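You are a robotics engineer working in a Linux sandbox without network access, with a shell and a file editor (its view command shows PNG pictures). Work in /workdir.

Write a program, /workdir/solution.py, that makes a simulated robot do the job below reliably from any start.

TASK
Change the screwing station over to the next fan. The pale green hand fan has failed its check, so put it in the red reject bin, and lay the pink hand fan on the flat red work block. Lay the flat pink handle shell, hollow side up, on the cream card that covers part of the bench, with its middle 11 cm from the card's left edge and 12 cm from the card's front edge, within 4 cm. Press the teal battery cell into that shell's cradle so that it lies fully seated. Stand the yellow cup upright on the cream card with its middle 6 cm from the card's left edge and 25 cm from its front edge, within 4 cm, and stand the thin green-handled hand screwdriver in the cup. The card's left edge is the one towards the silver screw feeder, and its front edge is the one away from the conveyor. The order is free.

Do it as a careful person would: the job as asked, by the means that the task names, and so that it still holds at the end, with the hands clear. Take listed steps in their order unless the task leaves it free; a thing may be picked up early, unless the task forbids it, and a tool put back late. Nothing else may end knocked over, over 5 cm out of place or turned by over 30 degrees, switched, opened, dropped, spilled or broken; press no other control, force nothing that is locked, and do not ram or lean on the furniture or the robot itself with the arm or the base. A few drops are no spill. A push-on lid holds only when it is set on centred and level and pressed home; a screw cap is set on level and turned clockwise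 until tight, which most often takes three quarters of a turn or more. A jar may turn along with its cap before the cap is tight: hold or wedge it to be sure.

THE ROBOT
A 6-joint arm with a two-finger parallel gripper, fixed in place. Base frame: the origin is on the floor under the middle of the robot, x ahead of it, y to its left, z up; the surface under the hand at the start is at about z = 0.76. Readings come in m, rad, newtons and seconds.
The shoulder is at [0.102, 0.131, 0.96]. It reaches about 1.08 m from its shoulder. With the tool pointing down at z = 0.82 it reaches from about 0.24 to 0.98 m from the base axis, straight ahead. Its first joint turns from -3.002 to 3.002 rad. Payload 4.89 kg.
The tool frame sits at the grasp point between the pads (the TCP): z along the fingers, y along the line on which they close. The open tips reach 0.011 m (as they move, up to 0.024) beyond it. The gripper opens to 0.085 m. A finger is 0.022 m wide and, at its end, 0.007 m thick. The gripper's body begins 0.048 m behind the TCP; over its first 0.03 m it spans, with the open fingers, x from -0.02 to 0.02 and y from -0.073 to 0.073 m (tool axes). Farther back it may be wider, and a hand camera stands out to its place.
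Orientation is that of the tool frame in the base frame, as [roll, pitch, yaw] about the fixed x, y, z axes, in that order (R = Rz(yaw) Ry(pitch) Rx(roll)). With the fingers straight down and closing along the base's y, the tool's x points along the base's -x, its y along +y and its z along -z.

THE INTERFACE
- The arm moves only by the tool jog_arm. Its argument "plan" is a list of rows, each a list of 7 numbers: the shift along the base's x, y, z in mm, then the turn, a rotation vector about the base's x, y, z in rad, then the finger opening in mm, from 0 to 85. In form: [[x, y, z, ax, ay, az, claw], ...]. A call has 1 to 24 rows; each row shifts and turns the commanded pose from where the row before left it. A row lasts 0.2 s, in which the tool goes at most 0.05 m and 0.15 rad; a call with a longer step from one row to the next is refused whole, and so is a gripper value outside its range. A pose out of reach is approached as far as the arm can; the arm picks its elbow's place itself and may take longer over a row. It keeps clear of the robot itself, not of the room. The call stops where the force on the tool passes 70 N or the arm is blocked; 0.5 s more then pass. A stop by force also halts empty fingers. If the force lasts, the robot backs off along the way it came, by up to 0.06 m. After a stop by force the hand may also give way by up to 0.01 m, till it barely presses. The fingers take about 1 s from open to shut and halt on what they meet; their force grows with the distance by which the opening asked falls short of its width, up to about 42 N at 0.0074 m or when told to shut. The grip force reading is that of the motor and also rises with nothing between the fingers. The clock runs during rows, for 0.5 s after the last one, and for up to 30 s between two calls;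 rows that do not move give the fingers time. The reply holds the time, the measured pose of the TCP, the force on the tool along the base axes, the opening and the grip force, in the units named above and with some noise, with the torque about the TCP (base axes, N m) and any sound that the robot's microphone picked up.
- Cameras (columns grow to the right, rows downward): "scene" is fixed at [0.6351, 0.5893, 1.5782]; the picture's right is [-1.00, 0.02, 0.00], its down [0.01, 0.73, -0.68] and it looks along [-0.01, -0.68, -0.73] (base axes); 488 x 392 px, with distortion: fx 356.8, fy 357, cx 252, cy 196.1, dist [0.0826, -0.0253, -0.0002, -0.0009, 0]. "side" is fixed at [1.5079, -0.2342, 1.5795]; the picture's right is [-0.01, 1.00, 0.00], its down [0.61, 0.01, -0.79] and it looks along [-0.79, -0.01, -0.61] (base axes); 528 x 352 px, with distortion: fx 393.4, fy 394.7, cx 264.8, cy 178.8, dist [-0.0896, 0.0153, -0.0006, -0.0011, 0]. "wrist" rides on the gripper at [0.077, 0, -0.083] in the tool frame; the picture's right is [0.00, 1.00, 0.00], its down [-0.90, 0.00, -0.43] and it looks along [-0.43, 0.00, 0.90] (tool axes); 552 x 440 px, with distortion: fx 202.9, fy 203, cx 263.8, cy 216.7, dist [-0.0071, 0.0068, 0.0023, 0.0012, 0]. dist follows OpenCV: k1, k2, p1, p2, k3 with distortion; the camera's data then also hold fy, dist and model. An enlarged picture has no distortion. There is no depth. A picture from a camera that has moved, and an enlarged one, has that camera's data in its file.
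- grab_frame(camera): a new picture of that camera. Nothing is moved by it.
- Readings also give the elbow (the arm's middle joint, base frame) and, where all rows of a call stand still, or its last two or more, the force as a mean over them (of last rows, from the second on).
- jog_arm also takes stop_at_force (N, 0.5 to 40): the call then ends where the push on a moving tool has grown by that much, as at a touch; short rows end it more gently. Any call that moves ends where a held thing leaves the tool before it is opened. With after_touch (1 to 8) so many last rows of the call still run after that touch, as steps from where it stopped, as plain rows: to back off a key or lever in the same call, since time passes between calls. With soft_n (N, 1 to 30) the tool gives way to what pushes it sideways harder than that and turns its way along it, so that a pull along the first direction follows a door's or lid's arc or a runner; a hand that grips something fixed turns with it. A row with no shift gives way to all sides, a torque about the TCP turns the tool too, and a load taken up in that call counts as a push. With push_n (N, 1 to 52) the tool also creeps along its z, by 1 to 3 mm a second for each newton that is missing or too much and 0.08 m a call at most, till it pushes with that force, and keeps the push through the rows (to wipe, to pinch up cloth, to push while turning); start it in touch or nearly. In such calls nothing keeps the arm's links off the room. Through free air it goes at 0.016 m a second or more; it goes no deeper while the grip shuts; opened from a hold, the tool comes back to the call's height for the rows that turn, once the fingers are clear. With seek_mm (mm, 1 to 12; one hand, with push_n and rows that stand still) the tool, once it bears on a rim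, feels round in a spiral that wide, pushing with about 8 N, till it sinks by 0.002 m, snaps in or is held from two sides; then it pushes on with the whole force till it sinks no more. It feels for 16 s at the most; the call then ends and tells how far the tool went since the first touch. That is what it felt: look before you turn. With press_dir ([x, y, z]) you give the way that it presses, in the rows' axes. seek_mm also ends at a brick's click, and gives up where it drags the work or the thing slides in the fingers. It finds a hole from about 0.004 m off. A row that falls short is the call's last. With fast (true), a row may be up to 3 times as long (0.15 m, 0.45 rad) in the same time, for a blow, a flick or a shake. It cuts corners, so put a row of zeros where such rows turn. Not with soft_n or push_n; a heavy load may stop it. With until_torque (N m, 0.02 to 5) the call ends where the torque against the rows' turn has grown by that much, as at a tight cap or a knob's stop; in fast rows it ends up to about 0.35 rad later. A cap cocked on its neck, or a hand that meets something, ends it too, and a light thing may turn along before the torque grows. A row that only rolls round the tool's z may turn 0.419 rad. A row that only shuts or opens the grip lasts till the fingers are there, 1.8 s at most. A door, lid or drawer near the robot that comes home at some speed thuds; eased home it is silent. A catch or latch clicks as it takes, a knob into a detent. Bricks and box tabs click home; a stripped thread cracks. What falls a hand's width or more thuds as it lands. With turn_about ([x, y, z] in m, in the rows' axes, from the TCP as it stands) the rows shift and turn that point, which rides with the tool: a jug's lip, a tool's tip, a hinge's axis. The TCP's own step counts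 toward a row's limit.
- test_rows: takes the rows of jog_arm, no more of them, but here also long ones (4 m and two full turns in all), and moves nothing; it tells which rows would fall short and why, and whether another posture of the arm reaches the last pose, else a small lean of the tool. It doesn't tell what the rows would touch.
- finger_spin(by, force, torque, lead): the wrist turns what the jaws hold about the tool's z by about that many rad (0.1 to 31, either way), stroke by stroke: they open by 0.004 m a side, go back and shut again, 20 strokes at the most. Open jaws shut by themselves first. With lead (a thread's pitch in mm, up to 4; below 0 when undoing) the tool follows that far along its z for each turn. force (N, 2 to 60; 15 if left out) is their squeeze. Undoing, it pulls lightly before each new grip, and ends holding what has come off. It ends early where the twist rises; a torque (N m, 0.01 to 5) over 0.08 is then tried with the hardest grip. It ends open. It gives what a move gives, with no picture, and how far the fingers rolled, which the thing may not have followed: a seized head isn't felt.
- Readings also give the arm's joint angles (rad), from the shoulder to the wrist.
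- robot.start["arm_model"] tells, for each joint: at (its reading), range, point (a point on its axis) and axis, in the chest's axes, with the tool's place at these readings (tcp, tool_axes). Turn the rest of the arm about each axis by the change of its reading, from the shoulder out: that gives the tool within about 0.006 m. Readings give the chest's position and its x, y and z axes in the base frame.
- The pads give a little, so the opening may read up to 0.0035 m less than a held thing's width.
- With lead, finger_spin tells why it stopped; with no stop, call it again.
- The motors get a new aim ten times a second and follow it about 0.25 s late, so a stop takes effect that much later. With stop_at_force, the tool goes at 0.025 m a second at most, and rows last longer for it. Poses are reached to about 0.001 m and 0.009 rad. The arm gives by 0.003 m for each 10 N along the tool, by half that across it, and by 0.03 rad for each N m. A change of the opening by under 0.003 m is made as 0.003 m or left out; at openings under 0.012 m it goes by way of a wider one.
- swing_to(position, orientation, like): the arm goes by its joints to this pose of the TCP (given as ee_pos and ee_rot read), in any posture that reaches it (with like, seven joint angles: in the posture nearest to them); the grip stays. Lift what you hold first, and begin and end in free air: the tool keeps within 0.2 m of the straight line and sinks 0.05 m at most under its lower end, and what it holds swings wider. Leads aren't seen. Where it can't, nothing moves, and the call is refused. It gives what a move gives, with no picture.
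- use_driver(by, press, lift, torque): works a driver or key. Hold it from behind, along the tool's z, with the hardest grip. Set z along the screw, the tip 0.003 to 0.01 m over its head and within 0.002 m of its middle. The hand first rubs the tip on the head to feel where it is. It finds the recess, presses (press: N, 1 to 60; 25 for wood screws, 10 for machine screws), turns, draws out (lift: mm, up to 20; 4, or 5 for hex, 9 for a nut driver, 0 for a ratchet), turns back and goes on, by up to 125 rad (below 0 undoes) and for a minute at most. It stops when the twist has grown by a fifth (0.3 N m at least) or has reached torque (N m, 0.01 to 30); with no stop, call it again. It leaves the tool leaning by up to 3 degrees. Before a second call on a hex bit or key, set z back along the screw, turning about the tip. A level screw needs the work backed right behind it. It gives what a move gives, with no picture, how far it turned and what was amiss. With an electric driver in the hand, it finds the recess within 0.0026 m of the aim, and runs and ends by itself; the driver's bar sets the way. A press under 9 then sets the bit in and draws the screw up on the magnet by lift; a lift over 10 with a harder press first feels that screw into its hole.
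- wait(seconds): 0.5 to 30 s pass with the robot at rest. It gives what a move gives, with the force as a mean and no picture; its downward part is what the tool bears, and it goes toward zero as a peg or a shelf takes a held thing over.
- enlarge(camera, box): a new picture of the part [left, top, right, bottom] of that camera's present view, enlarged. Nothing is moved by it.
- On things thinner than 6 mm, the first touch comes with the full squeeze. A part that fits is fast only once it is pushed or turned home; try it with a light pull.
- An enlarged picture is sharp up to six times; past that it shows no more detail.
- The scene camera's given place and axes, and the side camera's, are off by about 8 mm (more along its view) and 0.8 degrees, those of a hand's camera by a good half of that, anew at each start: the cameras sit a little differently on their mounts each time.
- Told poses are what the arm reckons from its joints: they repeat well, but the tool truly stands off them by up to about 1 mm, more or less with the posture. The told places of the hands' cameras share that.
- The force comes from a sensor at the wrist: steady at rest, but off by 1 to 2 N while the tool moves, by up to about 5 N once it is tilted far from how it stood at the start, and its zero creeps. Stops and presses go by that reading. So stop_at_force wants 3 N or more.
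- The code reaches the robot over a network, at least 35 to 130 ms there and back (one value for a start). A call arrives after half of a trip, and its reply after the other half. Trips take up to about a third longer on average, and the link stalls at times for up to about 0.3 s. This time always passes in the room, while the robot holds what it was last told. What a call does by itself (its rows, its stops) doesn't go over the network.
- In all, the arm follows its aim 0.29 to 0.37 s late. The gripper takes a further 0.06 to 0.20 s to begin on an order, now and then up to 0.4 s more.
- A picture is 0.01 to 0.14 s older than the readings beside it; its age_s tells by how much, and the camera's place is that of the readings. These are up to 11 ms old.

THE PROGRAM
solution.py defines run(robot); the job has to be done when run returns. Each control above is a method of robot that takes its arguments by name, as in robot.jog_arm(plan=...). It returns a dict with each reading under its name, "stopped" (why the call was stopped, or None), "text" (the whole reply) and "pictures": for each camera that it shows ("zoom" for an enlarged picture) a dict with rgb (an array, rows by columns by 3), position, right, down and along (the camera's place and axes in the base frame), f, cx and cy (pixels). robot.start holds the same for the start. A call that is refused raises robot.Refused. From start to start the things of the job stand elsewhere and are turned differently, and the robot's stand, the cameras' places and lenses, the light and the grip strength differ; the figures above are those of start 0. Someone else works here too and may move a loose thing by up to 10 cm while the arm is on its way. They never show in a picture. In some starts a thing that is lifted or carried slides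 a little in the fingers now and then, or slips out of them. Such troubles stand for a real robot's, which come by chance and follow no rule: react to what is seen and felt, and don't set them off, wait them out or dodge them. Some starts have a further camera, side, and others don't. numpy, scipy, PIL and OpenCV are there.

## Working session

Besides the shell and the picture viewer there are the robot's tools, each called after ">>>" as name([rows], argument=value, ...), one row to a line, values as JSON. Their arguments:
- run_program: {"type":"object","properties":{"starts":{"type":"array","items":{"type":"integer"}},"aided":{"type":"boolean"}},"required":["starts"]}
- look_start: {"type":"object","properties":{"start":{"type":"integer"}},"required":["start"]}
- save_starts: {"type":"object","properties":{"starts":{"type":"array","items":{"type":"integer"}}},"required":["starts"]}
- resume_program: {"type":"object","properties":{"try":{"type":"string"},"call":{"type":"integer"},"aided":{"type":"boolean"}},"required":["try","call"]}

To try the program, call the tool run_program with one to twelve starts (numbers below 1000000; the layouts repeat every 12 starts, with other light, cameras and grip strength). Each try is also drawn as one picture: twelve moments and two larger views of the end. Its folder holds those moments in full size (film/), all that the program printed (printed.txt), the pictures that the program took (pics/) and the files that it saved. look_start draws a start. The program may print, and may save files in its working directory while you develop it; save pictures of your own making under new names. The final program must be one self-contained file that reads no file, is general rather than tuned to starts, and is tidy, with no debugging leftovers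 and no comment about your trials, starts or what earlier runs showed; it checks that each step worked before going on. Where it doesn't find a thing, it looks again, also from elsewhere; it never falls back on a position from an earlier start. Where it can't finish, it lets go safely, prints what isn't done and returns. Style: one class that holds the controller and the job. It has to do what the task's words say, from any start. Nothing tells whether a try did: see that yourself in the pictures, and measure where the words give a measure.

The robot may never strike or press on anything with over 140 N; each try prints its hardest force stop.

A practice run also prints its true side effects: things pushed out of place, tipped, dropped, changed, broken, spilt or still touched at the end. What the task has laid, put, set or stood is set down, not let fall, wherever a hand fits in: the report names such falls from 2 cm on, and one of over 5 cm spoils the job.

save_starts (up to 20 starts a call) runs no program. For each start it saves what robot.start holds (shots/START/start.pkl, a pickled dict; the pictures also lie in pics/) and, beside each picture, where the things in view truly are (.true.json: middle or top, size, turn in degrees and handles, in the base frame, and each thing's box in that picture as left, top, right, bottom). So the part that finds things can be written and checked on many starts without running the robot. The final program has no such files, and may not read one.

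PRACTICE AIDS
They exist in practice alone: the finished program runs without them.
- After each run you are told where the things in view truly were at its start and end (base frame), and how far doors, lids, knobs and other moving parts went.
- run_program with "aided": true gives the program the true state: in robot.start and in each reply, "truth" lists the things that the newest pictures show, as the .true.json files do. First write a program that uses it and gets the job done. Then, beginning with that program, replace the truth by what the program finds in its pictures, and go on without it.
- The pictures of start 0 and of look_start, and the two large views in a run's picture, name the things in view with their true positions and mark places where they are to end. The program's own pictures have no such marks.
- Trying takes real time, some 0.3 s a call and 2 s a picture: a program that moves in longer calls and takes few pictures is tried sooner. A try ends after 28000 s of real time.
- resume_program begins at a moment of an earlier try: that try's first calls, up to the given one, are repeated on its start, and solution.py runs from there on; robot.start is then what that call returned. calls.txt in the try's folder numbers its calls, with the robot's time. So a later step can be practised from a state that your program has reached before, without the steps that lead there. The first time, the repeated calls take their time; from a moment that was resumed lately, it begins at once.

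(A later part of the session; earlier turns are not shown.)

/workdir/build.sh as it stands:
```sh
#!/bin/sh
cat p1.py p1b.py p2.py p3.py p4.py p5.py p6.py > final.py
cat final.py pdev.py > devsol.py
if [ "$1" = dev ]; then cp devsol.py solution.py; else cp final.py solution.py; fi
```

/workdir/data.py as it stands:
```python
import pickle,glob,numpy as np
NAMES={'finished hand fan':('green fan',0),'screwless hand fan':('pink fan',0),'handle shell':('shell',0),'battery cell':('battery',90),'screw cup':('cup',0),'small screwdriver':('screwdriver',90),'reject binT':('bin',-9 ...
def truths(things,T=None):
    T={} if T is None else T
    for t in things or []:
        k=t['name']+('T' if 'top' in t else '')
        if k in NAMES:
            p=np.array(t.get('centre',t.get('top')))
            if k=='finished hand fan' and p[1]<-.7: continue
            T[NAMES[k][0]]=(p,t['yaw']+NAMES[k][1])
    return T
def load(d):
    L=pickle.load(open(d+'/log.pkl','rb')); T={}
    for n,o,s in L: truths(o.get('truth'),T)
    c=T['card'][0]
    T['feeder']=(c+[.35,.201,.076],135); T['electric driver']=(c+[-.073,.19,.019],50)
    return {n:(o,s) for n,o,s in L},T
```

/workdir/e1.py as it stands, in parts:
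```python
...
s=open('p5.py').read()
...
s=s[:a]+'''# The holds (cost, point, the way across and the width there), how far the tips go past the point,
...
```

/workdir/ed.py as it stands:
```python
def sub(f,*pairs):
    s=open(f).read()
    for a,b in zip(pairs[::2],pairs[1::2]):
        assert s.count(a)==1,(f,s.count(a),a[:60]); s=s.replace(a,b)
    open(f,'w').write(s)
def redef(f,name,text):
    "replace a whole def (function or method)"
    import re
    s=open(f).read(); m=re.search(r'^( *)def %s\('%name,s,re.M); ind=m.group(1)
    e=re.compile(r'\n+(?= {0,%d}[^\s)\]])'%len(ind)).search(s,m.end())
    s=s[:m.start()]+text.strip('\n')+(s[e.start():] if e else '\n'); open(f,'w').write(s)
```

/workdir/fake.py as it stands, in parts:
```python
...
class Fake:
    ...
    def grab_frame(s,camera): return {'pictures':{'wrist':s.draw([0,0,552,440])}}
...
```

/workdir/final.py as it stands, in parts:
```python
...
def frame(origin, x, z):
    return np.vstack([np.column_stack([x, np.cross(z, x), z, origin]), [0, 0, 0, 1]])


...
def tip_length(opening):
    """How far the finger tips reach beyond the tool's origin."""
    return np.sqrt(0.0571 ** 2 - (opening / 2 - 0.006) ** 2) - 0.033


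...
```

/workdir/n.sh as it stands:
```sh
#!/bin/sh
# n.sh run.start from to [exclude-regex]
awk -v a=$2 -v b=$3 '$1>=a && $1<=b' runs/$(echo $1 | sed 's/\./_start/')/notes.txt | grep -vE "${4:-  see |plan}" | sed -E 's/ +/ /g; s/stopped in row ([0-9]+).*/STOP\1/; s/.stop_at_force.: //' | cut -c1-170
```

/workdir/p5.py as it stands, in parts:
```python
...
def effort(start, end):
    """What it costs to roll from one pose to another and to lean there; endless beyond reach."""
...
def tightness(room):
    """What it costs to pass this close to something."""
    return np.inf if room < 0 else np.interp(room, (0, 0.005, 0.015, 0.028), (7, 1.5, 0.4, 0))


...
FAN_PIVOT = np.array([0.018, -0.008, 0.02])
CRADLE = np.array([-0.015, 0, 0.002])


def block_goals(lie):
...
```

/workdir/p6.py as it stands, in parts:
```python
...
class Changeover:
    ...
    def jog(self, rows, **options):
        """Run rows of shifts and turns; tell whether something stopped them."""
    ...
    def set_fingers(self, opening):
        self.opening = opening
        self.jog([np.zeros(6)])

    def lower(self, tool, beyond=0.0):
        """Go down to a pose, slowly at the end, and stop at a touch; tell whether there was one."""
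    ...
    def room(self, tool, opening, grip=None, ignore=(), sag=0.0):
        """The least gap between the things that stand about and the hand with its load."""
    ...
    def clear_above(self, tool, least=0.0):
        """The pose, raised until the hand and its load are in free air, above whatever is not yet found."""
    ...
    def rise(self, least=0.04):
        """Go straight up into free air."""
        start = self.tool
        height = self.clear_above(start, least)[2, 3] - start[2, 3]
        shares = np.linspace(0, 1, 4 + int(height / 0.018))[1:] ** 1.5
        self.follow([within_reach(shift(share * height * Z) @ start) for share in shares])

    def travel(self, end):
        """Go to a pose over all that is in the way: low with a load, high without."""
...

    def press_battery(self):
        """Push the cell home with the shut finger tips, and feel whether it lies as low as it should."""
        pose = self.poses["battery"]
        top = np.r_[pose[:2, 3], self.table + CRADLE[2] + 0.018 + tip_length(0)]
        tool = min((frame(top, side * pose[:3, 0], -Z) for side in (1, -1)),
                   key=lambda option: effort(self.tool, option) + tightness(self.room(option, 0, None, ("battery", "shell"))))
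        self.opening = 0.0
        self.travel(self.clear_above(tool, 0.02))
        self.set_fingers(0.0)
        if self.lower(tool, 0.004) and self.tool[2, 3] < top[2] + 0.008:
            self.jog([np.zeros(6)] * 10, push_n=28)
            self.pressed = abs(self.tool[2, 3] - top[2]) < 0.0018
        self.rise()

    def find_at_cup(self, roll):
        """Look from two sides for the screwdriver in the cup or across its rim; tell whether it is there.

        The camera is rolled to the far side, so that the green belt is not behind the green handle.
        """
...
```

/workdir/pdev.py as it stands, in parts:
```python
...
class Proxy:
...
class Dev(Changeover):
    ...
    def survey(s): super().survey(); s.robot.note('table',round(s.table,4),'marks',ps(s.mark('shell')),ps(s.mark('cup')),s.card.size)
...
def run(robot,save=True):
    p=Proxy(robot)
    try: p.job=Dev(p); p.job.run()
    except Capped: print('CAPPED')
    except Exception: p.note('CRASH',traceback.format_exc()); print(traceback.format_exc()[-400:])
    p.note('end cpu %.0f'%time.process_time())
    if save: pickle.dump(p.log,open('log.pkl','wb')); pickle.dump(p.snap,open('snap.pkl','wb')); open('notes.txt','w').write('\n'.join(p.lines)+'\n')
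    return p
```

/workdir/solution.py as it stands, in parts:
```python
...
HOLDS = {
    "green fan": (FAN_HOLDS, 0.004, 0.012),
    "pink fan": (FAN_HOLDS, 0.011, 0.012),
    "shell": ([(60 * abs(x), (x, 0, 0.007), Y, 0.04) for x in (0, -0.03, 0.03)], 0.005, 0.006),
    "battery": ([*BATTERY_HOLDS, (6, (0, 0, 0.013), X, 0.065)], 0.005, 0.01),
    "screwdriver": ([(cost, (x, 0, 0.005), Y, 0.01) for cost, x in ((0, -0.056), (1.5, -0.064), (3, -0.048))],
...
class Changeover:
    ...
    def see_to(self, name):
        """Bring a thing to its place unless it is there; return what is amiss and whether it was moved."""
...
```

>>> resume_program(try="010_start61", call=93, aided=true)

```text
start 61: the program ran to its end; ended at 194 s after 0 calls; force stops 0; side effects: none; picture: runs/011_start61/film.png
truly, at the start (base frame, m): finished hand fan middle [0.847, -0.214, 0.81], turned -135.0 degrees; reject bin top [0.947, 0.105, 0.764], turned -26.0 degrees; screwless hand fan middle [0.685, -0.485, 0.784], turned -57.0 degrees; red work block top [0.848, -0.212, 0.79], turned -135.0 degrees; handle shell middle [0.451, -0.104, 0.766], turned 44.0 degrees; cream card cover top [0.615, -0.587, 0.76], turned -135.0 degrees; battery cell middle [0.601, -0.194, 0.769], turned 43.0 degrees; handle shell top [0.44, -0.114, 0.762], turned 44.0 degrees; screw cup middle [0.699, -0.043, 0.81], turned -68.0 degrees; small screwdriver middle [0.68, -0.243, 0.764], turned -137.0 degrees; screw cup top [0.699, -0.043, 0.764], turned -68.0 degrees
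truly, at the end (base frame, m): finished hand fan middle [0.955, 0.125, 0.787], turned -113.0 degrees; screwless hand fan middle [0.839, -0.194, 0.813], turned -41.0 degrees; red work block top [0.848, -0.212, 0.79], turned -135.0 degrees; handle shell middle [0.64, -0.458, 0.766], turned 14.0 degrees; cream card cover top [0.615, -0.587, 0.76], turned -135.0 degrees; battery cell middle [0.601, -0.194, 0.769], turned 43.0 degrees; handle shell top [0.626, -0.462, 0.762], turned 14.0 degrees; screw cup middle [0.699, -0.043, 0.81], turned -68.0 degrees; small screwdriver middle [0.68, -0.243, 0.764], turned -137.0 degrees; screw cup top [0.699, -0.043, 0.764], turned -68.0 degrees; start lever middle [0.563, -0.417, 0.779], turned to -0.0 degrees (shut 0.0, open 6.0); electric screwdriver middle [0.542, -0.398, 0.779], turned -130.0 degrees; direction switch middle [0.499, -0.412, 0.78], slid to -0.0 (shut 0.0, open 0.008); driver bit middle [0.631, -0.293, 0.777], turned to -0.0 degrees (shut 0.0, open 360.0); fan impeller middle [0.874, -0.267, 0.818], turned to -0.0 degrees (shut 0.0, open 360.0); fan head middle [0.881, -0.266, 0.818], turned to 40.1 degrees (shut 0.0, open 80.0)
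truly, parts that move: start lever turns from 0 (shut) to 6 (open) degrees: -0 at the start, -0 to -0 on the way, -0 at the end; fan head turns from 0 (shut) to 80 (open) degrees: 40 at the start, 0 to 40.1 on the way, 40.1 at the end; driver bit turns from 0 (shut) to 360 (open) degrees: -0 at the start, -0 to -0 on the way, -0 at the end; feeder switch turns from -12 (shut) to 12 (open) degrees: 12 at the start, 12 to 12 on the way, 12 at the end; rail brush turns from -30 (shut) to 30 (open) degrees: -0 at the start, -0 to -0 on the way, -0 at the end; fan impeller turns from 0 (shut) to 360 (open) degrees: 0 at the start, -2.1 to 0 on the way, -0 at the end; direction switch slides from 0 (shut) to 8 (open) mm: -0 at the start, -0 to -0 on the way, -0 at the end
Traceback (most recent call last):
  File "solution.py", line 1402, in run
    try: p.job=Dev(p); p.job.run()
               ~~~^^^
  File "solution.py", line 726, in __init__
    self.lens = make_view(robot.start["pictures"]["wrist"])
                          ~~~~~~~~~~~~~~~~~~~~~~~^^^^^^^^^
KeyError: 'wrist'
```

>>> resume_program(try="010_start61", call=92, aided=true)

```text
start 61: the program ran to its end; ended at 194 s after 0 calls; force stops 0; side effects: none; picture: runs/012_start61/film.png
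truly, at the start (base frame, m): finished hand fan middle [0.847, -0.214, 0.81], turned -135.0 degrees; reject bin top [0.947, 0.105, 0.764], turned -26.0 degrees; screwless hand fan middle [0.685, -0.485, 0.784], turned -57.0 degrees; red work block top [0.848, -0.212, 0.79], turned -135.0 degrees; handle shell middle [0.451, -0.104, 0.766], turned 44.0 degrees; cream card cover top [0.615, -0.587, 0.76], turned -135.0 degrees; battery cell middle [0.601, -0.194, 0.769], turned 43.0 degrees; handle shell top [0.44, -0.114, 0.762], turned 44.0 degrees; screw cup middle [0.699, -0.043, 0.81], turned -68.0 degrees; small screwdriver middle [0.68, -0.243, 0.764], turned -137.0 degrees; screw cup top [0.699, -0.043, 0.764], turned -68.0 degrees
truly, at the end (base frame, m): finished hand fan middle [0.955, 0.125, 0.787], turned -113.0 degrees; screwless hand fan middle [0.839, -0.194, 0.813], turned -41.0 degrees; red work block top [0.848, -0.212, 0.79], turned -135.0 degrees; handle shell middle [0.64, -0.458, 0.766], turned 14.0 degrees; cream card cover top [0.615, -0.587, 0.76], turned -135.0 degrees; battery cell middle [0.601, -0.194, 0.769], turned 43.0 degrees; handle shell top [0.626, -0.462, 0.762], turned 14.0 degrees; screw cup middle [0.699, -0.043, 0.81], turned -68.0 degrees; small screwdriver middle [0.68, -0.243, 0.764], turned -137.0 degrees; screw cup top [0.699, -0.043, 0.764], turned -68.0 degrees; start lever middle [0.563, -0.417, 0.779], turned to -0.0 degrees (shut 0.0, open 6.0); electric screwdriver middle [0.542, -0.398, 0.779], turned -130.0 degrees; direction switch middle [0.499, -0.412, 0.78], slid to -0.0 (shut 0.0, open 0.008); driver bit middle [0.631, -0.293, 0.777], turned to -0.0 degrees (shut 0.0, open 360.0); fan impeller middle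 [0.874, -0.267, 0.818], turned to -0.0 degrees (shut 0.0, open 360.0); fan head middle [0.881, -0.266, 0.818], turned to 40.1 degrees (shut 0.0, open 80.0)
truly, parts that move: start lever turns from 0 (shut) to 6 (open) degrees: -0 at the start, -0 to -0 on the way, -0 at the end; fan head turns from 0 (shut) to 80 (open) degrees: 40 at the start, 0 to 40.1 on the way, 40.1 at the end; driver bit turns from 0 (shut) to 360 (open) degrees: -0 at the start, -0 to -0 on the way, -0 at the end; feeder switch turns from -12 (shut) to 12 (open) degrees: 12 at the start, 12 to 12 on the way, 12 at the end; rail brush turns from -30 (shut) to 30 (open) degrees: -0 at the start, -0 to -0 on the way, -0 at the end; fan impeller turns from 0 (shut) to 360 (open) degrees: 0 at the start, -2.1 to 0 on the way, -0 at the end; direction switch slides from 0 (shut) to 8 (open) mm: -0 at the start, -0 to -0 on the way, -0 at the end
Traceback (most recent call last):
  File "solution.py", line 1402, in run
    try: p.job=Dev(p); p.job.run()
               ~~~^^^
  File "solution.py", line 726, in __init__
    self.lens = make_view(robot.start["pictures"]["wrist"])
                          ~~~~~~~~~~~~~~~~~~~~~~~^^^^^^^^^
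KeyError: 'wrist'
```

```bash
cd /workdir && python3 - <<'EOF'
from ed import *
sub('pdev.py','''    p=Proxy(robot)
''','''    if 'wrist' not in (robot.start.get('pictures') or {}):
        robot.start['pictures']={c:robot.grab_frame(camera=c)['pictures'][c] for c in('scene','wrist')}
    p=Proxy(robot)
''')
EOF
cat > px1.py <<'EOF'
HOLDS["battery"]=(HOLDS["battery"][0][-1:],*HOLDS["battery"][1:])
def _run(s):
    s.survey()
    for n in ('battery',): print(n,s.see_to(n))
Dev.run=_run
EOF
./build.sh dev && cat px1.py >> solution.py
```

```text
(no output)
```

>>> run_program(starts=[61,62,64], aided=true)

```text
start 61: the program ran to its end; ended at 115 s after 61 calls; force stops 0; side effects: none; picture: runs/013_start61/film.png
truly, at the start (base frame, m): finished hand fan middle [0.847, -0.214, 0.81], turned -135.0 degrees; reject bin top [0.947, 0.105, 0.764], turned -26.0 degrees; screwless hand fan middle [0.685, -0.485, 0.784], turned -57.0 degrees; red work block top [0.848, -0.212, 0.79], turned -135.0 degrees; handle shell middle [0.451, -0.104, 0.766], turned 44.0 degrees; cream card cover top [0.615, -0.587, 0.76], turned -135.0 degrees; battery cell middle [0.601, -0.194, 0.769], turned 43.0 degrees; handle shell top [0.44, -0.114, 0.762], turned 44.0 degrees; screw cup middle [0.699, -0.043, 0.81], turned -68.0 degrees; small screwdriver middle [0.68, -0.243, 0.764], turned -137.0 degrees; screw cup top [0.699, -0.043, 0.764], turned -68.0 degrees
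truly, at the end (base frame, m): finished hand fan middle [0.847, -0.214, 0.81], turned -135.0 degrees; reject bin top [0.947, 0.105, 0.764], turned -26.0 degrees; screwless hand fan middle [0.685, -0.485, 0.784], turned -57.0 degrees; red work block top [0.848, -0.212, 0.79], turned -135.0 degrees; handle shell middle [0.451, -0.105, 0.766], turned 44.0 degrees; cream card cover top [0.615, -0.587, 0.76], turned -135.0 degrees; battery cell middle [0.44, -0.116, 0.77], turned -46.0 degrees; handle shell top [0.44, -0.115, 0.762], turned 44.0 degrees; screw cup middle [0.699, -0.043, 0.81], turned -68.0 degrees; small screwdriver middle [0.68, -0.243, 0.764], turned -137.0 degrees; screw cup top [0.699, -0.043, 0.764], turned -68.0 degrees; driver bit middle [0.631, -0.293, 0.777], turned to -0.0 degrees (shut 0.0, open 360.0); electric screwdriver middle [0.542, -0.398, 0.779], turned -130.0 degrees; start lever middle [0.563, -0.417, 0.779], turned to -0.0 degrees (shut 0.0, open 6.0); fan head middle [0.784, -0.276, 0.81], turned to 0.0 degrees (shut 0.0, open 80.0); trim strip middle [0.854, -0.206, 0.829], turned -135.0 degrees
truly, parts that move: start lever turns from 0 (shut) to 6 (open) degrees: -0 at the start, -0 to -0 on the way, -0 at the end; fan head turns from 0 (shut) to 80 (open) degrees: 40 at the start, 0 to 40 on the way, 0 at the end; driver bit turns from 0 (shut) to 360 (open) degrees: -0 at the start, -0 to -0 on the way, -0 at the end; fan impeller turns from 0 (shut) to 360 (open) degrees: -0 at the start, -0 to -0 on the way, 0 at the end; rail brush turns from -30 (shut) to 30 (open) degrees: -0 at the start, -0 to -0 on the way, -0 at the end; feeder switch turns from -12 (shut) to 12 (open) degrees: 12 at the start, 12 to 12 on the way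, 12 at the end; feeder drum turns from 0 (shut) to 360 (open) degrees: -0 at the start, -0 to -0 on the way, -0 at the end; fan button slides from 0 (shut) to 1 (open) mm: -0 at the start, -0 to -0 on the way, -0 at the end
battery (None, True)

start 62: the program ran to its end; ended at 200 s after 108 calls; force stops 0; side effects: none; picture: runs/013_start62/film.png
truly, at the start (base frame, m): finished hand fan middle [0.882, -0.249, 0.81], turned -135.0 degrees; reject bin top [1.008, 0.243, 0.764], turned -127.0 degrees; screwless hand fan middle [0.721, -0.52, 0.784], turned -57.0 degrees; red work block top [0.884, -0.247, 0.79], turned -135.0 degrees; handle shell middle [0.452, -0.406, 0.766], turned 172.0 degrees; cream card cover top [0.651, -0.622, 0.76], turned -135.0 degrees; battery cell middle [0.636, -0.23, 0.769], turned 43.0 degrees; handle shell top [0.467, -0.409, 0.762], turned 172.0 degrees; screw cup middle [0.733, -0.12, 0.81], turned 70.0 degrees; small screwdriver middle [0.716, -0.278, 0.764], turned -136.0 degrees; screw cup top [0.733, -0.12, 0.764], turned 70.0 degrees; electric screwdriver middle [0.577, -0.433, 0.779], turned -130.0 degrees
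truly, at the end (base frame, m): finished hand fan middle [0.882, -0.249, 0.81], turned -135.0 degrees; reject bin top [1.008, 0.243, 0.764], turned -127.0 degrees; screwless hand fan middle [0.721, -0.52, 0.784], turned -57.0 degrees; red work block top [0.884, -0.247, 0.79], turned -135.0 degrees; handle shell middle [0.453, -0.405, 0.766], turned 172.0 degrees; cream card cover top [0.651, -0.622, 0.76], turned -135.0 degrees; battery cell middle [0.467, -0.407, 0.771], turned 82.0 degrees; handle shell top [0.468, -0.407, 0.762], turned 172.0 degrees; screw cup middle [0.733, -0.12, 0.81], turned 70.0 degrees; small screwdriver middle [0.716, -0.278, 0.764], turned -136.0 degrees; screw cup top [0.733, -0.12, 0.764], turned 70.0 degrees; direction switch middle [0.534, -0.447, 0.78], slid to -0.0 (shut 0.0, open 0.008); electric screwdriver middle [0.577, -0.433, 0.779], turned -130.0 degrees; start lever middle [0.599, -0.452, 0.779], turned to -0.0 degrees (shut 0.0, open 6.0); driver bit middle [0.666, -0.328, 0.777], turned to -0.0 degrees (shut 0.0, open 360.0); fan impeller middle [0.735, -0.6, 0.789], turned to -0.0 degrees (shut 0.0, open 360.0)
truly, parts that move: fan impeller turns from 0 (shut) to 360 (open) degrees: -0 at the start, -0 to -0 on the way, -0 at the end; fan head turns from 0 (shut) to 80 (open) degrees: 40 at the start, 0 to 40 on the way, 40 at the end; start lever turns from 0 (shut) to 6 (open) degrees: -0 at the start, -0 to -0 on the way, -0 at the end; power switch turns from -28 (shut) to 28 (open) degrees: 28 at the start, 28 to 28 on the way, 28 at the end; driver bit turns from 0 (shut) to 360 (open) degrees: -0 at the start, -0 to -0 on the way, -0 at the end; rail brush turns from -30 (shut) to 30 (open) degrees: -0 at the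 start, -0 to -0 on the way, -0 at the end; feeder drum turns from 0 (shut) to 360 (open) degrees: -0 at the start, -0 to -0 on the way, -0 at the end; feeder switch turns from -12 (shut) to 12 (open) degrees: 12 at the start, 12 to 12 on the way, 12 at the end
battery (None, True)

start 64: the program ran to its end; ended at 220 s after 118 calls; force stops 0; side effects: none; picture: runs/013_start64/film.png
truly, at the start (base frame, m): finished hand fan middle [0.847, -0.214, 0.81], turned -135.0 degrees; reject bin top [0.885, 0.148, 0.764], turned 76.0 degrees; screwless hand fan middle [0.685, -0.485, 0.784], turned -57.0 degrees; red work block top [0.848, -0.212, 0.79], turned -135.0 degrees; handle shell middle [0.423, -0.219, 0.766], turned -107.0 degrees; cream card cover top [0.615, -0.587, 0.76], turned -135.0 degrees; battery cell middle [0.601, -0.194, 0.769], turned 43.0 degrees; handle shell top [0.428, -0.205, 0.762], turned -107.0 degrees; screw cup middle [0.722, -0.1, 0.81], turned 40.0 degrees; small screwdriver middle [0.68, -0.242, 0.764], turned -136.0 degrees; driver bit middle [0.631, -0.292, 0.777], turned to -0.0 degrees (shut 0.0, open 360.0); electric screwdriver middle [0.542, -0.397, 0.779], turned -130.0 degrees; start lever middle [0.563, -0.417, 0.779], turned to -0.0 degrees (shut 0.0, open 6.0); fan head middle [0.784, -0.276, 0.81], turned to 0.0 degrees (shut 0.0, open 80.0); trim strip middle [0.854, -0.206, 0.829], turned -135.0 degrees
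truly, at the end (base frame, m): finished hand fan middle [0.847, -0.214, 0.81], turned -135.0 degrees; reject bin top [0.885, 0.148, 0.764], turned 76.0 degrees; screwless hand fan middle [0.685, -0.485, 0.784], turned -57.0 degrees; red work block top [0.848, -0.212, 0.79], turned -135.0 degrees; handle shell middle [0.419, -0.218, 0.766], turned -107.0 degrees; cream card cover top [0.615, -0.587, 0.76], turned -135.0 degrees; battery cell middle [0.423, -0.204, 0.77], turned -17.0 degrees; handle shell top [0.424, -0.203, 0.762], turned -107.0 degrees; screw cup middle [0.722, -0.1, 0.81], turned 40.0 degrees; small screwdriver middle [0.68, -0.242, 0.764], turned -136.0 degrees; driver bit middle [0.631, -0.292, 0.777], turned to -0.0 degrees (shut 0.0, open 360.0); electric screwdriver middle [0.542, -0.397, 0.779], turned -130.0 degrees; start lever middle [0.563, -0.417, 0.779], turned to -0.0 degrees (shut 0.0, open 6.0); fan head middle [0.784, -0.276, 0.81], turned to 0.0 degrees (shut 0.0, open 80.0); red work block middle [0.848, -0.212, 0.775], turned -132.0 degrees; trim strip middle [0.854, -0.206, 0.829], turned -135.0 degrees
truly, parts that move: driver bit turns from 0 (shut) to 360 (open) degrees: -0 at the start, -0 to -0 on the way, -0 at the end; start lever turns from 0 (shut) to 6 (open) degrees: -0 at the start, -0 to -0 on the way, -0 at the end; fan head turns from 0 (shut) to 80 (open) degrees: 0 at the start, 0 to 40 on the way, 0 at the end; power switch turns from -28 (shut) to 28 (open) degrees: 28 at the start, 28 to 28 on the way, 28 at the end; fan head turns from 0 (shut) to 80 (open) degrees: 40 at the start, 40 to 40 on the way, 40 at the end; fan head turns from 0 (shut) to 80 (open) degrees: 0 at the start, 0 to 0 on the way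, 0 at the end; fan impeller turns from 0 (shut) to 360 (open) degrees: -0 at the start, -0 to -0 on the way, 0 at the end; feeder switch turns from -12 (shut) to 12 (open) degrees: 12 at the start, 12 to 12 on the way, 12 at the end
battery ('it does not stay where it was put', True)
```

```bash
cd /workdir && for s in 61 62 64; do echo == $s; ./n.sh 013.$s 20 200 "  see |plan|still|locate|load|jog [0-9]+ \[" | cut -c1-130 | head -${N:-52}; done
```

```text
== 61
 20 43.5 jog 12 [0.9165, 0.1047, 1.0621] F [-0.3, -0.5, -0.6] g 85.0 0.0851 0.1 
 20 43.5 truth bin [0.947, 0.105, 0.822] -26.0 0 
 21 43.5 SEE bin True (0.9496 0.1030 0.7601 y-115.5 p-0 t0) 0.99 d5.2
 22 45.7 jog 4 [0.9072, 0.1033, 1.04] F [-0.1, 0.3, 0.2] g 85.0 0.0851 0.1 
 24 48.8 jog 8 [0.9012, 0.2481, 1.038] F [-0.4, -0.3, -0.2] g 85.0 0.0851 0.0 
 26 52.3 jog 12 [0.7186, 0.0441, 1.0401] F [-0.1, 0.7, 0.2] g 85.0 0.0851 0.1 
 28 56.0 jog 6 [0.7005, -0.0457, 1.0299] F [-0.2, 0.4, 0.0] g 85.0 0.0851 0.1 
 29 56.0 SEE cup True (0.7007 -0.0449 0.7601 y0.4 p-0 t0) 0.97 d0.6
 30 57.9 jog 4 [0.7005, -0.0456, 1.0401] F [-0.6, -0.5, -0.6] g 85.0 0.0851 0.1 
 32 62.1 jog 12 [0.456, -0.1071, 0.9186] F [-0.3, -0.1, 0.0] g 85.0 0.0851 0.0 
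 33 62.1 SEE shell True (0.4514 -0.1055 0.7601 y44.3 p-0 t0) 0.97 d5.2
 33 62.1 table 0.7601 marks (0.6396 -0.4601 0.7601 y-45.0 p-0 t0) (0.7669 -0.5167 0.7601 y-45.0 p-0 t0) [0.4384062 0.5939697]
 34 65.2 jog 9 [0.6056, -0.1979, 0.9232] F [-0.1, -0.4, 0.3] g 85.0 0.0851 0.1 
 35 65.2 SEE battery True (0.6008 -0.1960 0.7601 y133.7 p-0 t0) 0.97 d4.4
 35 65.2 is_done battery False
 35 65.2 pick battery
 36 69.8 jog 17 [0.6009, -0.1961, 0.8559] F [-0.6, -0.2, 0.6] g 85.0 0.0851 0.0 
 37 69.8 SEE battery True (0.6002 -0.1957 0.7601 y133.5 p-0 t0) 0.96 d0.7
 38 72.1 jog 4 [0.5998, -0.1951, 0.8254] F [0.0, -0.3, 0.1] g 79.0 0.0792 0.1 
 39 73.0 jog 1 [0.5998, -0.195, 0.8255] F [-0.3, -0.4, 0.3] g 79.0 0.0792 0.1 
 41 75.7 jog 7 {4.5} [0.5998, -0.1958, 0.7857] F [-0.6, -0.4, 0.1] g 79.0 0.0792 0.0 
 42 77.2 jog 1 [0.5997, -0.1957, 0.786] F [-0.3, 0.0, 1.3] g 55.0 0.0647 37.2 
 43 78.8 jog 4 [0.6003, -0.1957, 0.8159] F [-0.6, -0.2, -1.3] g 55.0 0.0647 37.3 
 43 78.8 held battery [0.601, -0.194, 0.799] 43.0 91 [-1.7 0.7 16.9] 
 43 78.8 put
 44 83.3 jog 18 [0.4614, -0.137, 0.827] F [-0.1, -0.3, -0.7] g 55.0 0.0647 36.9 
 44 83.3 held battery [0.462, -0.137, 0.81] -46.0 90 [-0.4 0.5 17. ] 
 45 83.3 SEE shell True (0.4502 -0.1053 0.7601 y44.3 p-0 t0) 0.98 d1.2
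 46 85.5 jog 5 [0.4397, -0.1166, 0.8263] F [-0.2, -0.5, -0.5] g 55.0 0.0647 37.4 
 46 85.5 held battery [0.44, -0.117, 0.809] -46.0 90 [-0.6 -0. 17.3] 
 48 89.0 jog 21 {4.5} [0.4394, -0.1155, 0.788] F [0.0, 0.1, 0.2] g 55.0 0.0647 37.7 STOP12
 48 89.0 held battery [0.44, -0.116, 0.771] -46.0 91 [-0.8 -0. 17. ] 
 48 89.0 let_go
 49 90.8 jog 1 [0.4394, -0.1155, 0.788] F [0.0, 0.3, -0.1] g 69.0 0.0689 0.0 
 50 92.5 jog 5 [0.4391, -0.1154, 0.8282] F [-0.9, -0.3, -0.3] g 69.0 0.0689 0.0 
 51 94.5 jog 6 [0.4395, -0.1155, 0.9234] F [-0.3, 0.3, -0.3] g 85.0 0.0848 0.0 
 52 94.5 SEE battery True (0.4415 -0.1179 0.7601 y44.2 p-0 t0) 0.97 d4.0
 53 94.5 SEE shell True (0.4519 -0.1059 0.7601 y44.6 p-0 t0) 0.97 d1.8
 53 94.5 press_battery
 54 101.5 jog 18 [0.4417, -0.118, 0.8237] F [-0.7, -0.1, 0.1] g 0.0 0.0 35.5 
 55 102.4 jog 1 [0.4417, -0.118, 0.8236] F [-0.5, 0.0, 0.0] g 0.0 0.0 35.3 
 56 105.4 jog 11 {4.5} [0.4424, -0.1181, 0.803] F [-0.7, 0.1, 1.1] g 0.0 0.0 35.7 STOP11
 57 108.2 jog 10 {'push_n': 28} [0.4424, -0.1182, 0.8028] F [-2.2, 4.8, 25.9] g 0.0 0.0 35.7 
 58 109.9 jog 5 [0.4415, -0.1178, 0.8331] F [-0.6, 0.2, -0.6] g 0.0 0.0 35.1 
 59 114.3 jog 18 [0.4414, -0.1176, 0.9238] F [-0.5, -0.2, -0.4] g 85.0 0.0851 0.0 
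 60 114.3 SEE battery True (0.4413 -0.1180 0.7601 y44.2 p-0 t0) 0.97 d0.3
 61 114.3 SEE shell True (0.4518 -0.1058 0.7601 y44.3 p-0 t0) 0.98 d0.1
 61 114.3 is_done battery True
 61 114.3 is_done battery True
 61 114.3 end cpu 16
== 62
 21 42.0 jog 15 [0.5392, -0.2078, 1.0412] F [-0.3, -0.3, 0.2] g 85.0 0.0848 0.2 
 23 46.3 jog 13 [0.7516, 0.0047, 1.0409] F [-0.2, -0.1, 0.1] g 85.0 0.0848 0.1 
 25 51.5 jog 14 [0.929, 0.2781, 1.0521] F [-0.1, 0.0, 0.4] g 85.0 0.0848 0.0 
 25 51.5 truth bin [1.008, 0.243, 0.822] -127.0 0 
 26 51.5 SEE bin True (1.0148 0.2400 0.7610 y142.2 p-0 t0) 0.98 d63.4
 27 53.9 jog 5 [0.9414, 0.2216, 1.0546] F [-0.4, 0.8, 0.5] g 85.0 0.0848 0.0 
 28 53.9 SEE bin True (1.0102 0.2443 0.7610 y142.6 p-0 t0) 0.99 d6.3
 28 53.9 table 0.761 marks (0.6746 -0.4951 0.7610 y-45.0 p-0 t0) (0.8019 -0.5517 0.7610 y-45.0 p-0 t0) [0.44194177 0.60457635]
 29 59.4 jog 21 [0.6401, -0.2338, 0.9242] F [0.2, 0.1, 0.3] g 85.0 0.0848 0.0 
 30 59.4 SEE battery True (0.6361 -0.2306 0.7610 y133.2 p-0 t0) 0.96 d4.6
 30 59.4 is_done battery False
 30 59.4 pick battery
 31 65.0 jog 21 [0.6363, -0.2304, 0.8571] F [-0.3, 0.0, 0.2] g 85.0 0.0848 0.0 
 32 65.0 SEE battery True (0.6355 -0.2298 0.7610 y133.0 p-0 t0) 0.96 d1.0
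 33 67.1 jog 4 [0.6351, -0.2298, 0.8261] F [-0.2, 0.2, 0.3] g 79.0 0.0788 0.0 
 34 68.0 jog 1 [0.6352, -0.2298, 0.8263] F [-0.2, 0.1, 0.5] g 79.0 0.0788 0.0 
 36 70.7 jog 7 {4.5} [0.6357, -0.2301, 0.7863] F [-0.6, 0.2, 0.6] g 79.0 0.0788 0.1 
 37 72.2 jog 1 [0.6357, -0.2301, 0.7866] F [-0.2, 0.2, 0.8] g 55.0 0.0647 29.6 
 38 73.7 jog 4 [0.6353, -0.2298, 0.8165] F [-0.2, -0.1, 0.1] g 55.0 0.0647 29.8 
 38 73.7 held battery [0.636, -0.229, 0.799] 43.0 90 [ 1.1 -0.1 17.5] 
 38 73.7 put
 39 77.7 jog 16 [0.4633, -0.438, 0.8383] F [-0.2, 0.2, -0.3] g 55.0 0.0647 29.2 
 39 77.7 held battery [0.463, -0.438, 0.82] 81.0 90 [ 0.1 -0.4 18.3] 
 40 77.7 SEE shell True (0.4512 -0.4063 0.7610 y172.3 p-0 t0) 0.96 d1.4
 41 79.8 jog 5 [0.4668, -0.409, 0.8367] F [-0.4, -0.2, -0.6] g 55.0 0.0647 29.2 
 41 79.8 held battery [0.467, -0.408, 0.819] 83.0 90 [ 0.9 0.2 17.7] 
 43 81.5 jog 4 [0.466, -0.4074, 0.8397] F [-0.1, 0.2, -0.3] g 55.0 0.0647 29.5 
 43 81.5 held battery [0.466, -0.408, 0.822] 82.0 90 [-0. 0. 17.7] 
 45 86.1 jog 21 {4.5} [0.4661, -0.4081, 0.7884] F [-0.3, 0.1, 0.7] g 55.0 0.0647 29.5 STOP15
 45 86.1 held battery [0.466, -0.408, 0.77] 83.0 90 [ 0.7 -0.1 18.4] 
 45 86.1 let_go
 46 87.8 jog 1 [0.4661, -0.4082, 0.7884] F [-0.1, -0.1, 0.1] g 69.0 0.0689 0.1 
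 47 89.5 jog 5 [0.4655, -0.4076, 0.838] F [0.0, -0.1, 0.1] g 69.0 0.0689 0.0 
 48 92.4 jog 11 [0.466, -0.4085, 0.9248] F [-0.4, 0.6, -0.3] g 85.0 0.0848 0.0 
 49 92.4 SEE battery True (0.4658 -0.4100 0.7602 y172.4 p0 t0) 0.98 d1.2
 50 92.4 SEE shell True (0.4518 -0.4062 0.7610 y172.6 p-0 t0) 0.96 d0.7
 50 92.4 press_battery
 51 97.6 jog 13 [0.4664, -0.4104, 0.8248] F [-0.3, 0.1, 0.2] g 0.0 0.0 26.0 
 52 98.5 jog 1 [0.4664, -0.4104, 0.8248] F [-0.2, 0.1, 0.2] g 0.0 0.0 26.5 
 53 101.5 jog 11 {4.5} [0.4658, -0.4104, 0.803] F [-0.3, 0.4, 0.5] g 0.0 0.0 26.0 STOP11
 54 104.2 jog 10 {'push_n': 28} [0.4658, -0.4104, 0.8028] F [-4.1, 6.1, 27.1] g 0.0 0.0 26.1 
 55 105.9 jog 5 [0.4653, -0.4097, 0.8315] F [-0.2, 0.4, 0.0] g 0.0 0.0 26.7 
 55 105.9 is_done battery False
 55 105.9 pick battery
 56 110.5 jog 19 [0.4657, -0.4101, 0.8557] F [-0.1, -0.2, 0.0] g 0.0 0.0 26.2 
 57 110.5 SEE battery True (0.4650 -0.4098 0.7602 y172.6 p0 t0) 0.97 d0.8
 58 113.8 jog 4 [0.4653, -0.4096, 0.8355] F [-0.2, 0.3, 0.5] g 79.0 0.0793 0.1 
 59 114.7 jog 1 [0.4654, -0.4097, 0.8356] F [-0.1, 0.1, 0.4] g 79.0 0.0793 0.1 
 61 117.8 jog 7 {4.5} [0.4644, -0.41, 0.7861] F [0.0, 0.1, 0.4] g 79.0 0.0793 0.0 
 62 119.3 jog 1 [0.4645, -0.4101, 0.7864] F [0.2, -0.3, 0.3] g 55.0 0.0647 29.2 
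 63 121.1 jog 5 [0.4646, -0.4098, 0.8362] F [-0.3, 0.2, -0.6] g 55.0 0.0647 29.4 
 63 121.1 held battery [0.465, -0.408, 0.82] 83.0 90 [ 1.8 0.1 16.2] 
== 64
 21 42.1 jog 16 [0.4995, -0.1678, 1.0405] F [0.3, -0.1, -0.5] g 85.0 0.0853 0.1 
 23 48.0 jog 19 [0.8822, 0.1444, 1.0642] F [-0.3, -0.3, -0.4] g 85.0 0.0853 0.1 
 23 48.0 truth bin [0.885, 0.148, 0.822] 76.0 0 
 24 48.0 SEE bin True (0.8854 0.1466 0.7611 y-14.8 p-0 t0) 0.98 d3.2
 24 48.0 table 0.7611 marks (0.6321 -0.4576 0.7611 y-45.0 p-0 t0) (0.7594 -0.5142 0.7611 y-45.0 p-0 t0) [0.44194177 0.59750521]
 25 52.9 jog 18 [0.6035, -0.1974, 0.9242] F [0.0, 0.0, 0.2] g 85.0 0.0853 0.0 
 26 52.9 SEE battery True (0.6012 -0.1946 0.7611 y132.7 p-0 t0) 0.97 d3.2
 26 52.9 is_done battery False
 26 52.9 pick battery
 27 57.5 jog 17 [0.6016, -0.1947, 0.8567] F [0.2, -0.2, 0.1] g 85.0 0.0853 0.1 
 28 57.5 SEE battery True (0.6014 -0.1946 0.7611 y132.8 p-0 t0) 0.95 d0.1
 29 59.7 jog 4 [0.6011, -0.1942, 0.8269] F [0.2, -0.2, 0.0] g 79.0 0.0792 0.0 
 30 60.6 jog 1 [0.601, -0.1942, 0.8268] F [0.1, 0.0, 0.1] g 79.0 0.0792 0.0 
 32 63.2 jog 7 {4.5} [0.6012, -0.195, 0.7868] F [0.3, -0.2, 0.1] g 79.0 0.0792 0.0 
 33 64.7 jog 1 [0.6012, -0.195, 0.7869] F [0.2, 0.2, 0.7] g 55.0 0.0647 34.4 
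 34 66.2 jog 4 [0.6014, -0.1951, 0.8167] F [0.1, 0.1, -0.8] g 55.0 0.0647 33.4 
 34 66.2 held battery [0.601, -0.195, 0.799] 43.0 90 [ 0.2 0.4 17.7] 
 34 66.2 put
 35 69.8 jog 14 [0.4563, -0.2126, 0.8287] F [0.7, 0.6, -0.4] g 55.0 0.0647 34.7 
 35 69.8 held battery [0.457, -0.213, 0.811] -17.0 90 [-0.8 -0.2 17.7] 
 36 69.8 SEE shell True (0.4233 -0.2191 0.7611 y-107.5 p-0 t0) 0.95 d1.1
 37 71.9 jog 5 [0.4276, -0.2047, 0.8268] F [0.2, 0.2, 0.1] g 55.0 0.0647 34.0 
 37 71.9 held battery [0.428, -0.205, 0.809] -17.0 90 [-0.5 -0.2 17.8] 
 39 75.6 jog 21 {4.5} [0.4278, -0.2048, 0.7879] F [0.5, 0.4, 0.1] g 55.0 0.0647 34.1 STOP13
 39 75.6 held battery [0.428, -0.205, 0.77] -18.0 90 [-0.2 -0.1 17.9] 
 39 75.6 let_go
 40 77.4 jog 1 [0.4278, -0.2048, 0.7879] F [0.5, 0.5, -0.1] g 69.0 0.0687 0.0 
 41 79.1 jog 5 [0.4279, -0.2047, 0.8283] F [0.3, 0.3, -0.3] g 69.0 0.0687 0.1 
 42 81.6 jog 9 [0.4278, -0.205, 0.9236] F [-0.1, -0.1, 0.0] g 85.0 0.0847 0.1 
 43 81.6 SEE battery True (0.4283 -0.2062 0.7611 y72.0 p-0 t0) 0.97 d1.8
 44 81.6 SEE shell True (0.4226 -0.2196 0.7611 y-107.1 p-0 t0) 0.95 d0.9
 44 81.6 press_battery
 45 87.2 jog 14 [0.4286, -0.2063, 0.8253] F [0.4, 0.6, 0.5] g 0.0 0.0 31.7 
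 46 88.0 jog 1 [0.4287, -0.2063, 0.8255] F [0.1, 0.6, 0.5] g 0.0 0.0 31.8 
 47 91.2 jog 11 {4.5} [0.428, -0.2061, 0.803] F [-0.1, 0.0, 0.8] g 0.0 0.0 29.7 STOP11
 48 93.9 jog 10 {'push_n': 28} [0.4281, -0.2061, 0.8028] F [-4.3, 4.8, 28.9] g 0.0 0.0 29.7 
 49 95.6 jog 5 [0.428, -0.2058, 0.8334] F [0.4, 0.5, -0.4] g 0.0 0.0 31.4 
 49 95.6 is_done battery False
 49 95.6 pick battery
 50 100.2 jog 19 [0.4277, -0.2061, 0.8565] F [0.0, -0.3, -0.5] g 0.0 0.0 31.3 
 51 100.2 SEE battery True (0.4293 -0.2059 0.7611 y72.0 p-0 t0) 0.94 d1.0
 52 103.3 jog 4 [0.4298, -0.206, 0.8269] F [0.4, 0.1, 0.1] g 79.0 0.0792 0.0 
 53 104.2 jog 1 [0.4298, -0.2061, 0.8271] F [0.3, 0.1, 0.1] g 79.0 0.0792 0.1 
 55 106.9 jog 7 {4.5} [0.429, -0.2056, 0.7863] F [0.0, 0.1, -0.4] g 79.0 0.0792 0.0 
 56 108.4 jog 1 [0.4292, -0.2054, 0.7878] F [0.2, 1.2, 4.9] g 55.0 0.0653 34.2 
 57 110.1 jog 5 [0.4293, -0.2052, 0.8265] F [0.1, 0.3, -1.0] g 55.0 0.0653 34.0 
 57 110.1 held battery [0.428, -0.205, 0.809] -18.0 90 [ 1.4 -0.3 17.5] 
 57 110.1 put
 58 111.8 jog 5 [0.4556, -0.2143, 0.8284] F [-0.3, 0.5, -0.4] g 55.0 0.0653 34.4 
 58 111.8 held battery [0.454, -0.214, 0.811] -17.0 90 [ 1.6 -0.2 17.4] 
 59 111.8 SEE shell True (0.4234 -0.2190 0.7611 y-107.5 p-0 t0) 0.96 d1.1
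 60 113.9 jog 5 [0.4283, -0.2048, 0.8269] F [0.7, -0.3, -0.4] g 55.0 0.0647 34.1 
```

```bash
cd /workdir && for d in runs/00[89]* runs/01[03]*; do t=$(grep -m1 ' table ' $d/notes.txt | awk '{print $4}'); echo -n "$(basename $d | sed 's/_start/./') $t "; grep -m1 "stop_at_force" $d/notes.txt | sed -E 's/.*F \[[^,]*, [^,]*, ([^]]*)\].*/F\1/' | tr '\n' ' '; grep -B1 push_n $d/notes.txt | grep jog | head -2 | sed -E 's/.*\} \[[^,]*, [^,]*, ([^]]*)\] F \[[^,]*, [^,]*, ([^]]*)\].*/\1 \2/' | tr '\n' ' '; echo; done | column -c 160
```

```text
bash: column: command not found
```

```bash
cd /workdir && for d in runs/00[89]* runs/01[03]*; do t=$(grep -m1 ' table ' $d/notes.txt | awk '{print $4}'); echo -n "$(basename $d | sed 's/_start/./') $t "; grep -m1 "stop_at_force" $d/notes.txt | sed -E 's/.*F \[[^,]*, [^,]*, ([^]]*)\].*/F\1/' | tr '\n' ' '; grep -B1 push_n $d/notes.txt | grep jog | head -2 | sed -E 's/.*\} \[[^,]*, [^,]*, ([^]]*)\] F \[[^,]*, [^,]*, ([^]]*)\].*/\1 \2/' | tr '\n' ' '; echo; done | paste - -
```

```text
008.36 0.7602 F0.9 0.8029 0.5 0.8026 26.9 	008.37 0.7606 F0.7 0.8034 1.5 0.8032 27.0 
008.38 0.7605 F0.2 0.8034 0.5 0.8032 28.1 	008.39 0.7605 F0.8 0.8032 1.0 0.803 27.0 
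008.40 0.7601 F0.9 0.8031 1.6 0.8029 27.5 	008.41 0.7601 F0.9 0.8027 1.3 0.8025 28.5 
008.42 0.7611 F1.2 0.8039 0.9 0.8037 28.9 	008.43 0.7604 F0.7 0.8032 0.9 0.803 26.7 
008.44 0.7607 F0.5 0.8029 0.8 0.8027 27.1 	008.45 0.7607 F0.7 0.8034 0.7 0.8032 27.5 
008.46 0.7604 F1.5 0.8032 1.5 0.8029 27.6 	008.47 0.7606 F0.7 0.8035 0.3 0.8033 27.6 
009.48 0.7608 F1.2 0.8035 2.3 0.8033 28.2 	009.49 0.7609 F0.4 0.8037 0.1 0.8036 27.8 
009.50 0.7604 F2.4 0.8031 1.3 0.8029 28.3 	009.51 0.7608 F0.7 0.8033 0.2 0.8031 28.1 
009.52 0.7608 F1.0 0.8033 1.6 0.8036 27.0 	009.53 0.7606 F0.6 0.8032 0.5 0.8031 28.4 
009.54 0.7593 F0.9 0.8023 1.3 0.8021 26.9 	009.55 0.7607 F0.7 0.8035 0.6 0.8035 27.6 
009.56 0.7604 F1.3 0.8033 0.4 0.8031 28.4 	009.57 0.7606 F0.0 0.8036 0.0 0.8034 29.4 
009.58 0.7604 F0.7 0.803 0.6 0.8027 28.2 	009.59 0.7605 F1.2 0.8031 0.8 0.8029 28.1 
010.60 0.7608 F0.7 0.8035 0.5 0.8032 29.0 	010.61 0.7603 F1.0 0.803 1.2 0.8028 28.6 
010.62 0.761 F0.9 0.8036 1.0 0.8034 28.7 	010.63 0.7605 F1.1 
010.64 0.7611 F0.3 0.804 1.0 0.8038 28.9 	010.65 0.7604 F0.6 0.8031 0.6 0.803 27.9 
010.66 0.761 F0.7 0.8037 0.4 0.8034 28.2 	010.67 0.7608 F0.9 0.8033 0.9 0.8031 28.6 
010.68 0.7606 F1.2 0.8032 0.8 0.8029 28.1 	010.69 0.7604 F0.4 0.8029 -0.2 0.8026 26.5 
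010.70 0.7608 F0.7 0.8034 0.2 0.8032 28.5 	010.71 0.7607 F1.2 0.8032 0.8 0.8029 28.7 
013.61 0.7601 F0.7 0.803 1.1 0.8028 25.9 	013.62 0.761 F0.9 0.803 0.5 0.8028 27.1 
013.64 0.7611 F0.8 0.803 0.8 0.8028 28.9 	
```

```bash
cd /workdir && python3 - <<'EOF'
from ed import *
redef('p6.py','press_battery','''
    def press_battery(self):
        """Push the cell home with the shut finger tips, and feel whether it lies as low as it should."""
        pose = self.poses["battery"]
        top = np.r_[pose[:2, 3], self.table + SEATED_TOP + tip_length(0)]

        def cost(option):
            return effort(self.tool, option) + tightness(self.room(option, 0, ignore=("battery", "shell")))

        tool = min((frame(top, side * pose[:3, 0], -Z) for side in (1, -1)), key=cost)
        self.opening = 0.0
        self.travel(self.clear_above(tool, 0.02))
        self.set_fingers(0.0)
        if self.lower(tool, 0.004) and self.tool[2, 3] < top[2] + 0.009:
            self.jog([np.zeros(6)] * 10, push_n=28)
            self.pressed = abs(self.tool[2, 3] - top[2]) < 0.002
        self.rise()
''')
sub('p5.py','CRADLE = np.array([-0.015, 0, 0.002])\n','CRADLE = np.array([-0.015, 0, 0.002])\nSEATED_TOP = 0.0188\n')
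EOF
./build.sh dev; export OMP_NUM_THREADS=1; timeout 500 python3 fake.py 0 | tail -5; rm -rf runs/011* runs/012*; du -sh runs; df -h . | tail -1
```

```text
    if w<HOLDS[k][1][0][1]<s.w and min(norm(apply(s.P[k],HOLDS[k][0])-t[:3,3],axis=1))<.025: s.held=(k,inv(t)@s.P[k]); w=HOLDS[k][1][0][1]
         ~~~~~~~~~~~^^^
TypeError: 'float' object is not subscriptable

0   0    0.0 end cpu 1 ['  0    0.0 CRASH Traceback (most recent call last):\n  File "/workdir/devsol.py", line 1408, in run\n    try: p.job=Dev(p); p.job.run()\n                       ~~~~~~~~~^^\n  File "/workdir/devsol.py", line 1324, in run\n    self.survey()\n    ~~~~~~~~~~~^^\n  File "/workdir/devsol.py", line 1391, in survey\n    def survey(s): super().survey(); s.robot.note(\'table\',round(s.table,4),\'marks\',ps(s.mark(\'shell\')),ps(s.mark(\'cup\')),s.card.size)\n                   ~~~~~~~~~~~~~~^^\n  File "/workdir/devsol.py", line 1023, in survey\n    view = self.find_card()\n  File "/workdir/devsol.py", line 977, in find_card\n    self.go_over(place, height)\n    ~~~~~~~~~~~~^^^^^^^^^^^^^^^\n  File "/workdir/devsol.py", line 832, in go_over\n    self.travel(within_reach(arm_posture(point + height * Z, -Z)[1] @ turn(roll * Z), point))\n    ~~~~~~~~~~~^^^^^^^^^^^^^^^^^^^^^^^^^^^^^^^^^^^^^^^^^^^^^^^^^^^^^^^^^^^^^^^^^^^^^^^^^^^^^^\n  File "/workdir/devsol.py", line 824, in travel\n    self.follow([*(within_reach(shift((height - pose[2, 3]) * Z) @ pose)\n    ~~~~~~~~~~~^^^^^^^^^^^^^^^^^^^^^^^^^^^^^^^^^^^^^^^^^^^^^^^^^^^^^^^^^\n                   for pose, height in zip(path, heights)), end])\n                   ^^^^^^^^^^^^^^^^^^^^^^^^^^^^^^^^^^^^^^^^^^^^^^\n  File "/workdir/devsol.py", line 763, in follow\n    stopped = self.jog(rows, **options)\n  File "/workdir/devsol.py", line 747, in jog\n    self.reading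 = self.robot.jog_arm(plan=plan, **options)\n                   ~~~~~~~~~~~~~~~~~~^^^^^^^^^^^^^^^^^^^^^^\n  File "/workdir/devsol.py", line 1360, in f\n    o=getattr(s.r,k)(**a); s.log.append((k,a,s.pack(o))); s.t=o.get(\'time_s\',s.t); g=s.job and s.job.grip\n  File "/workdir/fake.py", line 26, in jog_arm\n    if w<HOLDS[k][1][0][1]<s.w and min(norm(apply(s.P[k],HOLDS[k][0])-t[:3,3],axis=1))<.025: s.held=(k,inv(t)@s.P[k]); w=HOLDS[k][1][0][1]\n         ~~~~~~~~~~~^^^\nTypeError: \'float\' object is not subscriptable\n']
2.0G	runs
/dev/vda        252G  3.4G   78G   5% /
```

```bash
cd /workdir && sed -i 's/HOLDS\[k\]\[1\]\[0\]\[1\]/HOLDS[k][0][0][3]/g; s/apply(s.P\[k\],HOLDS\[k\]\[0\])/apply(s.P[k],[h[1] for h in HOLDS[k][0]])/' fake.py && export OMP_NUM_THREADS=1; timeout 500 python3 fake.py 0 | tail -3 | cut -c1-400
```

```text
0 161  176.2 end cpu 43 [' 22   28.4 table 0.76 marks (0.6371 -0.4526 0.7600 y-45.0 p-0 t0) (0.7644 -0.5092 0.7600 y-45.0 p-0 t0) [0.43133515 0.57982761]']
```

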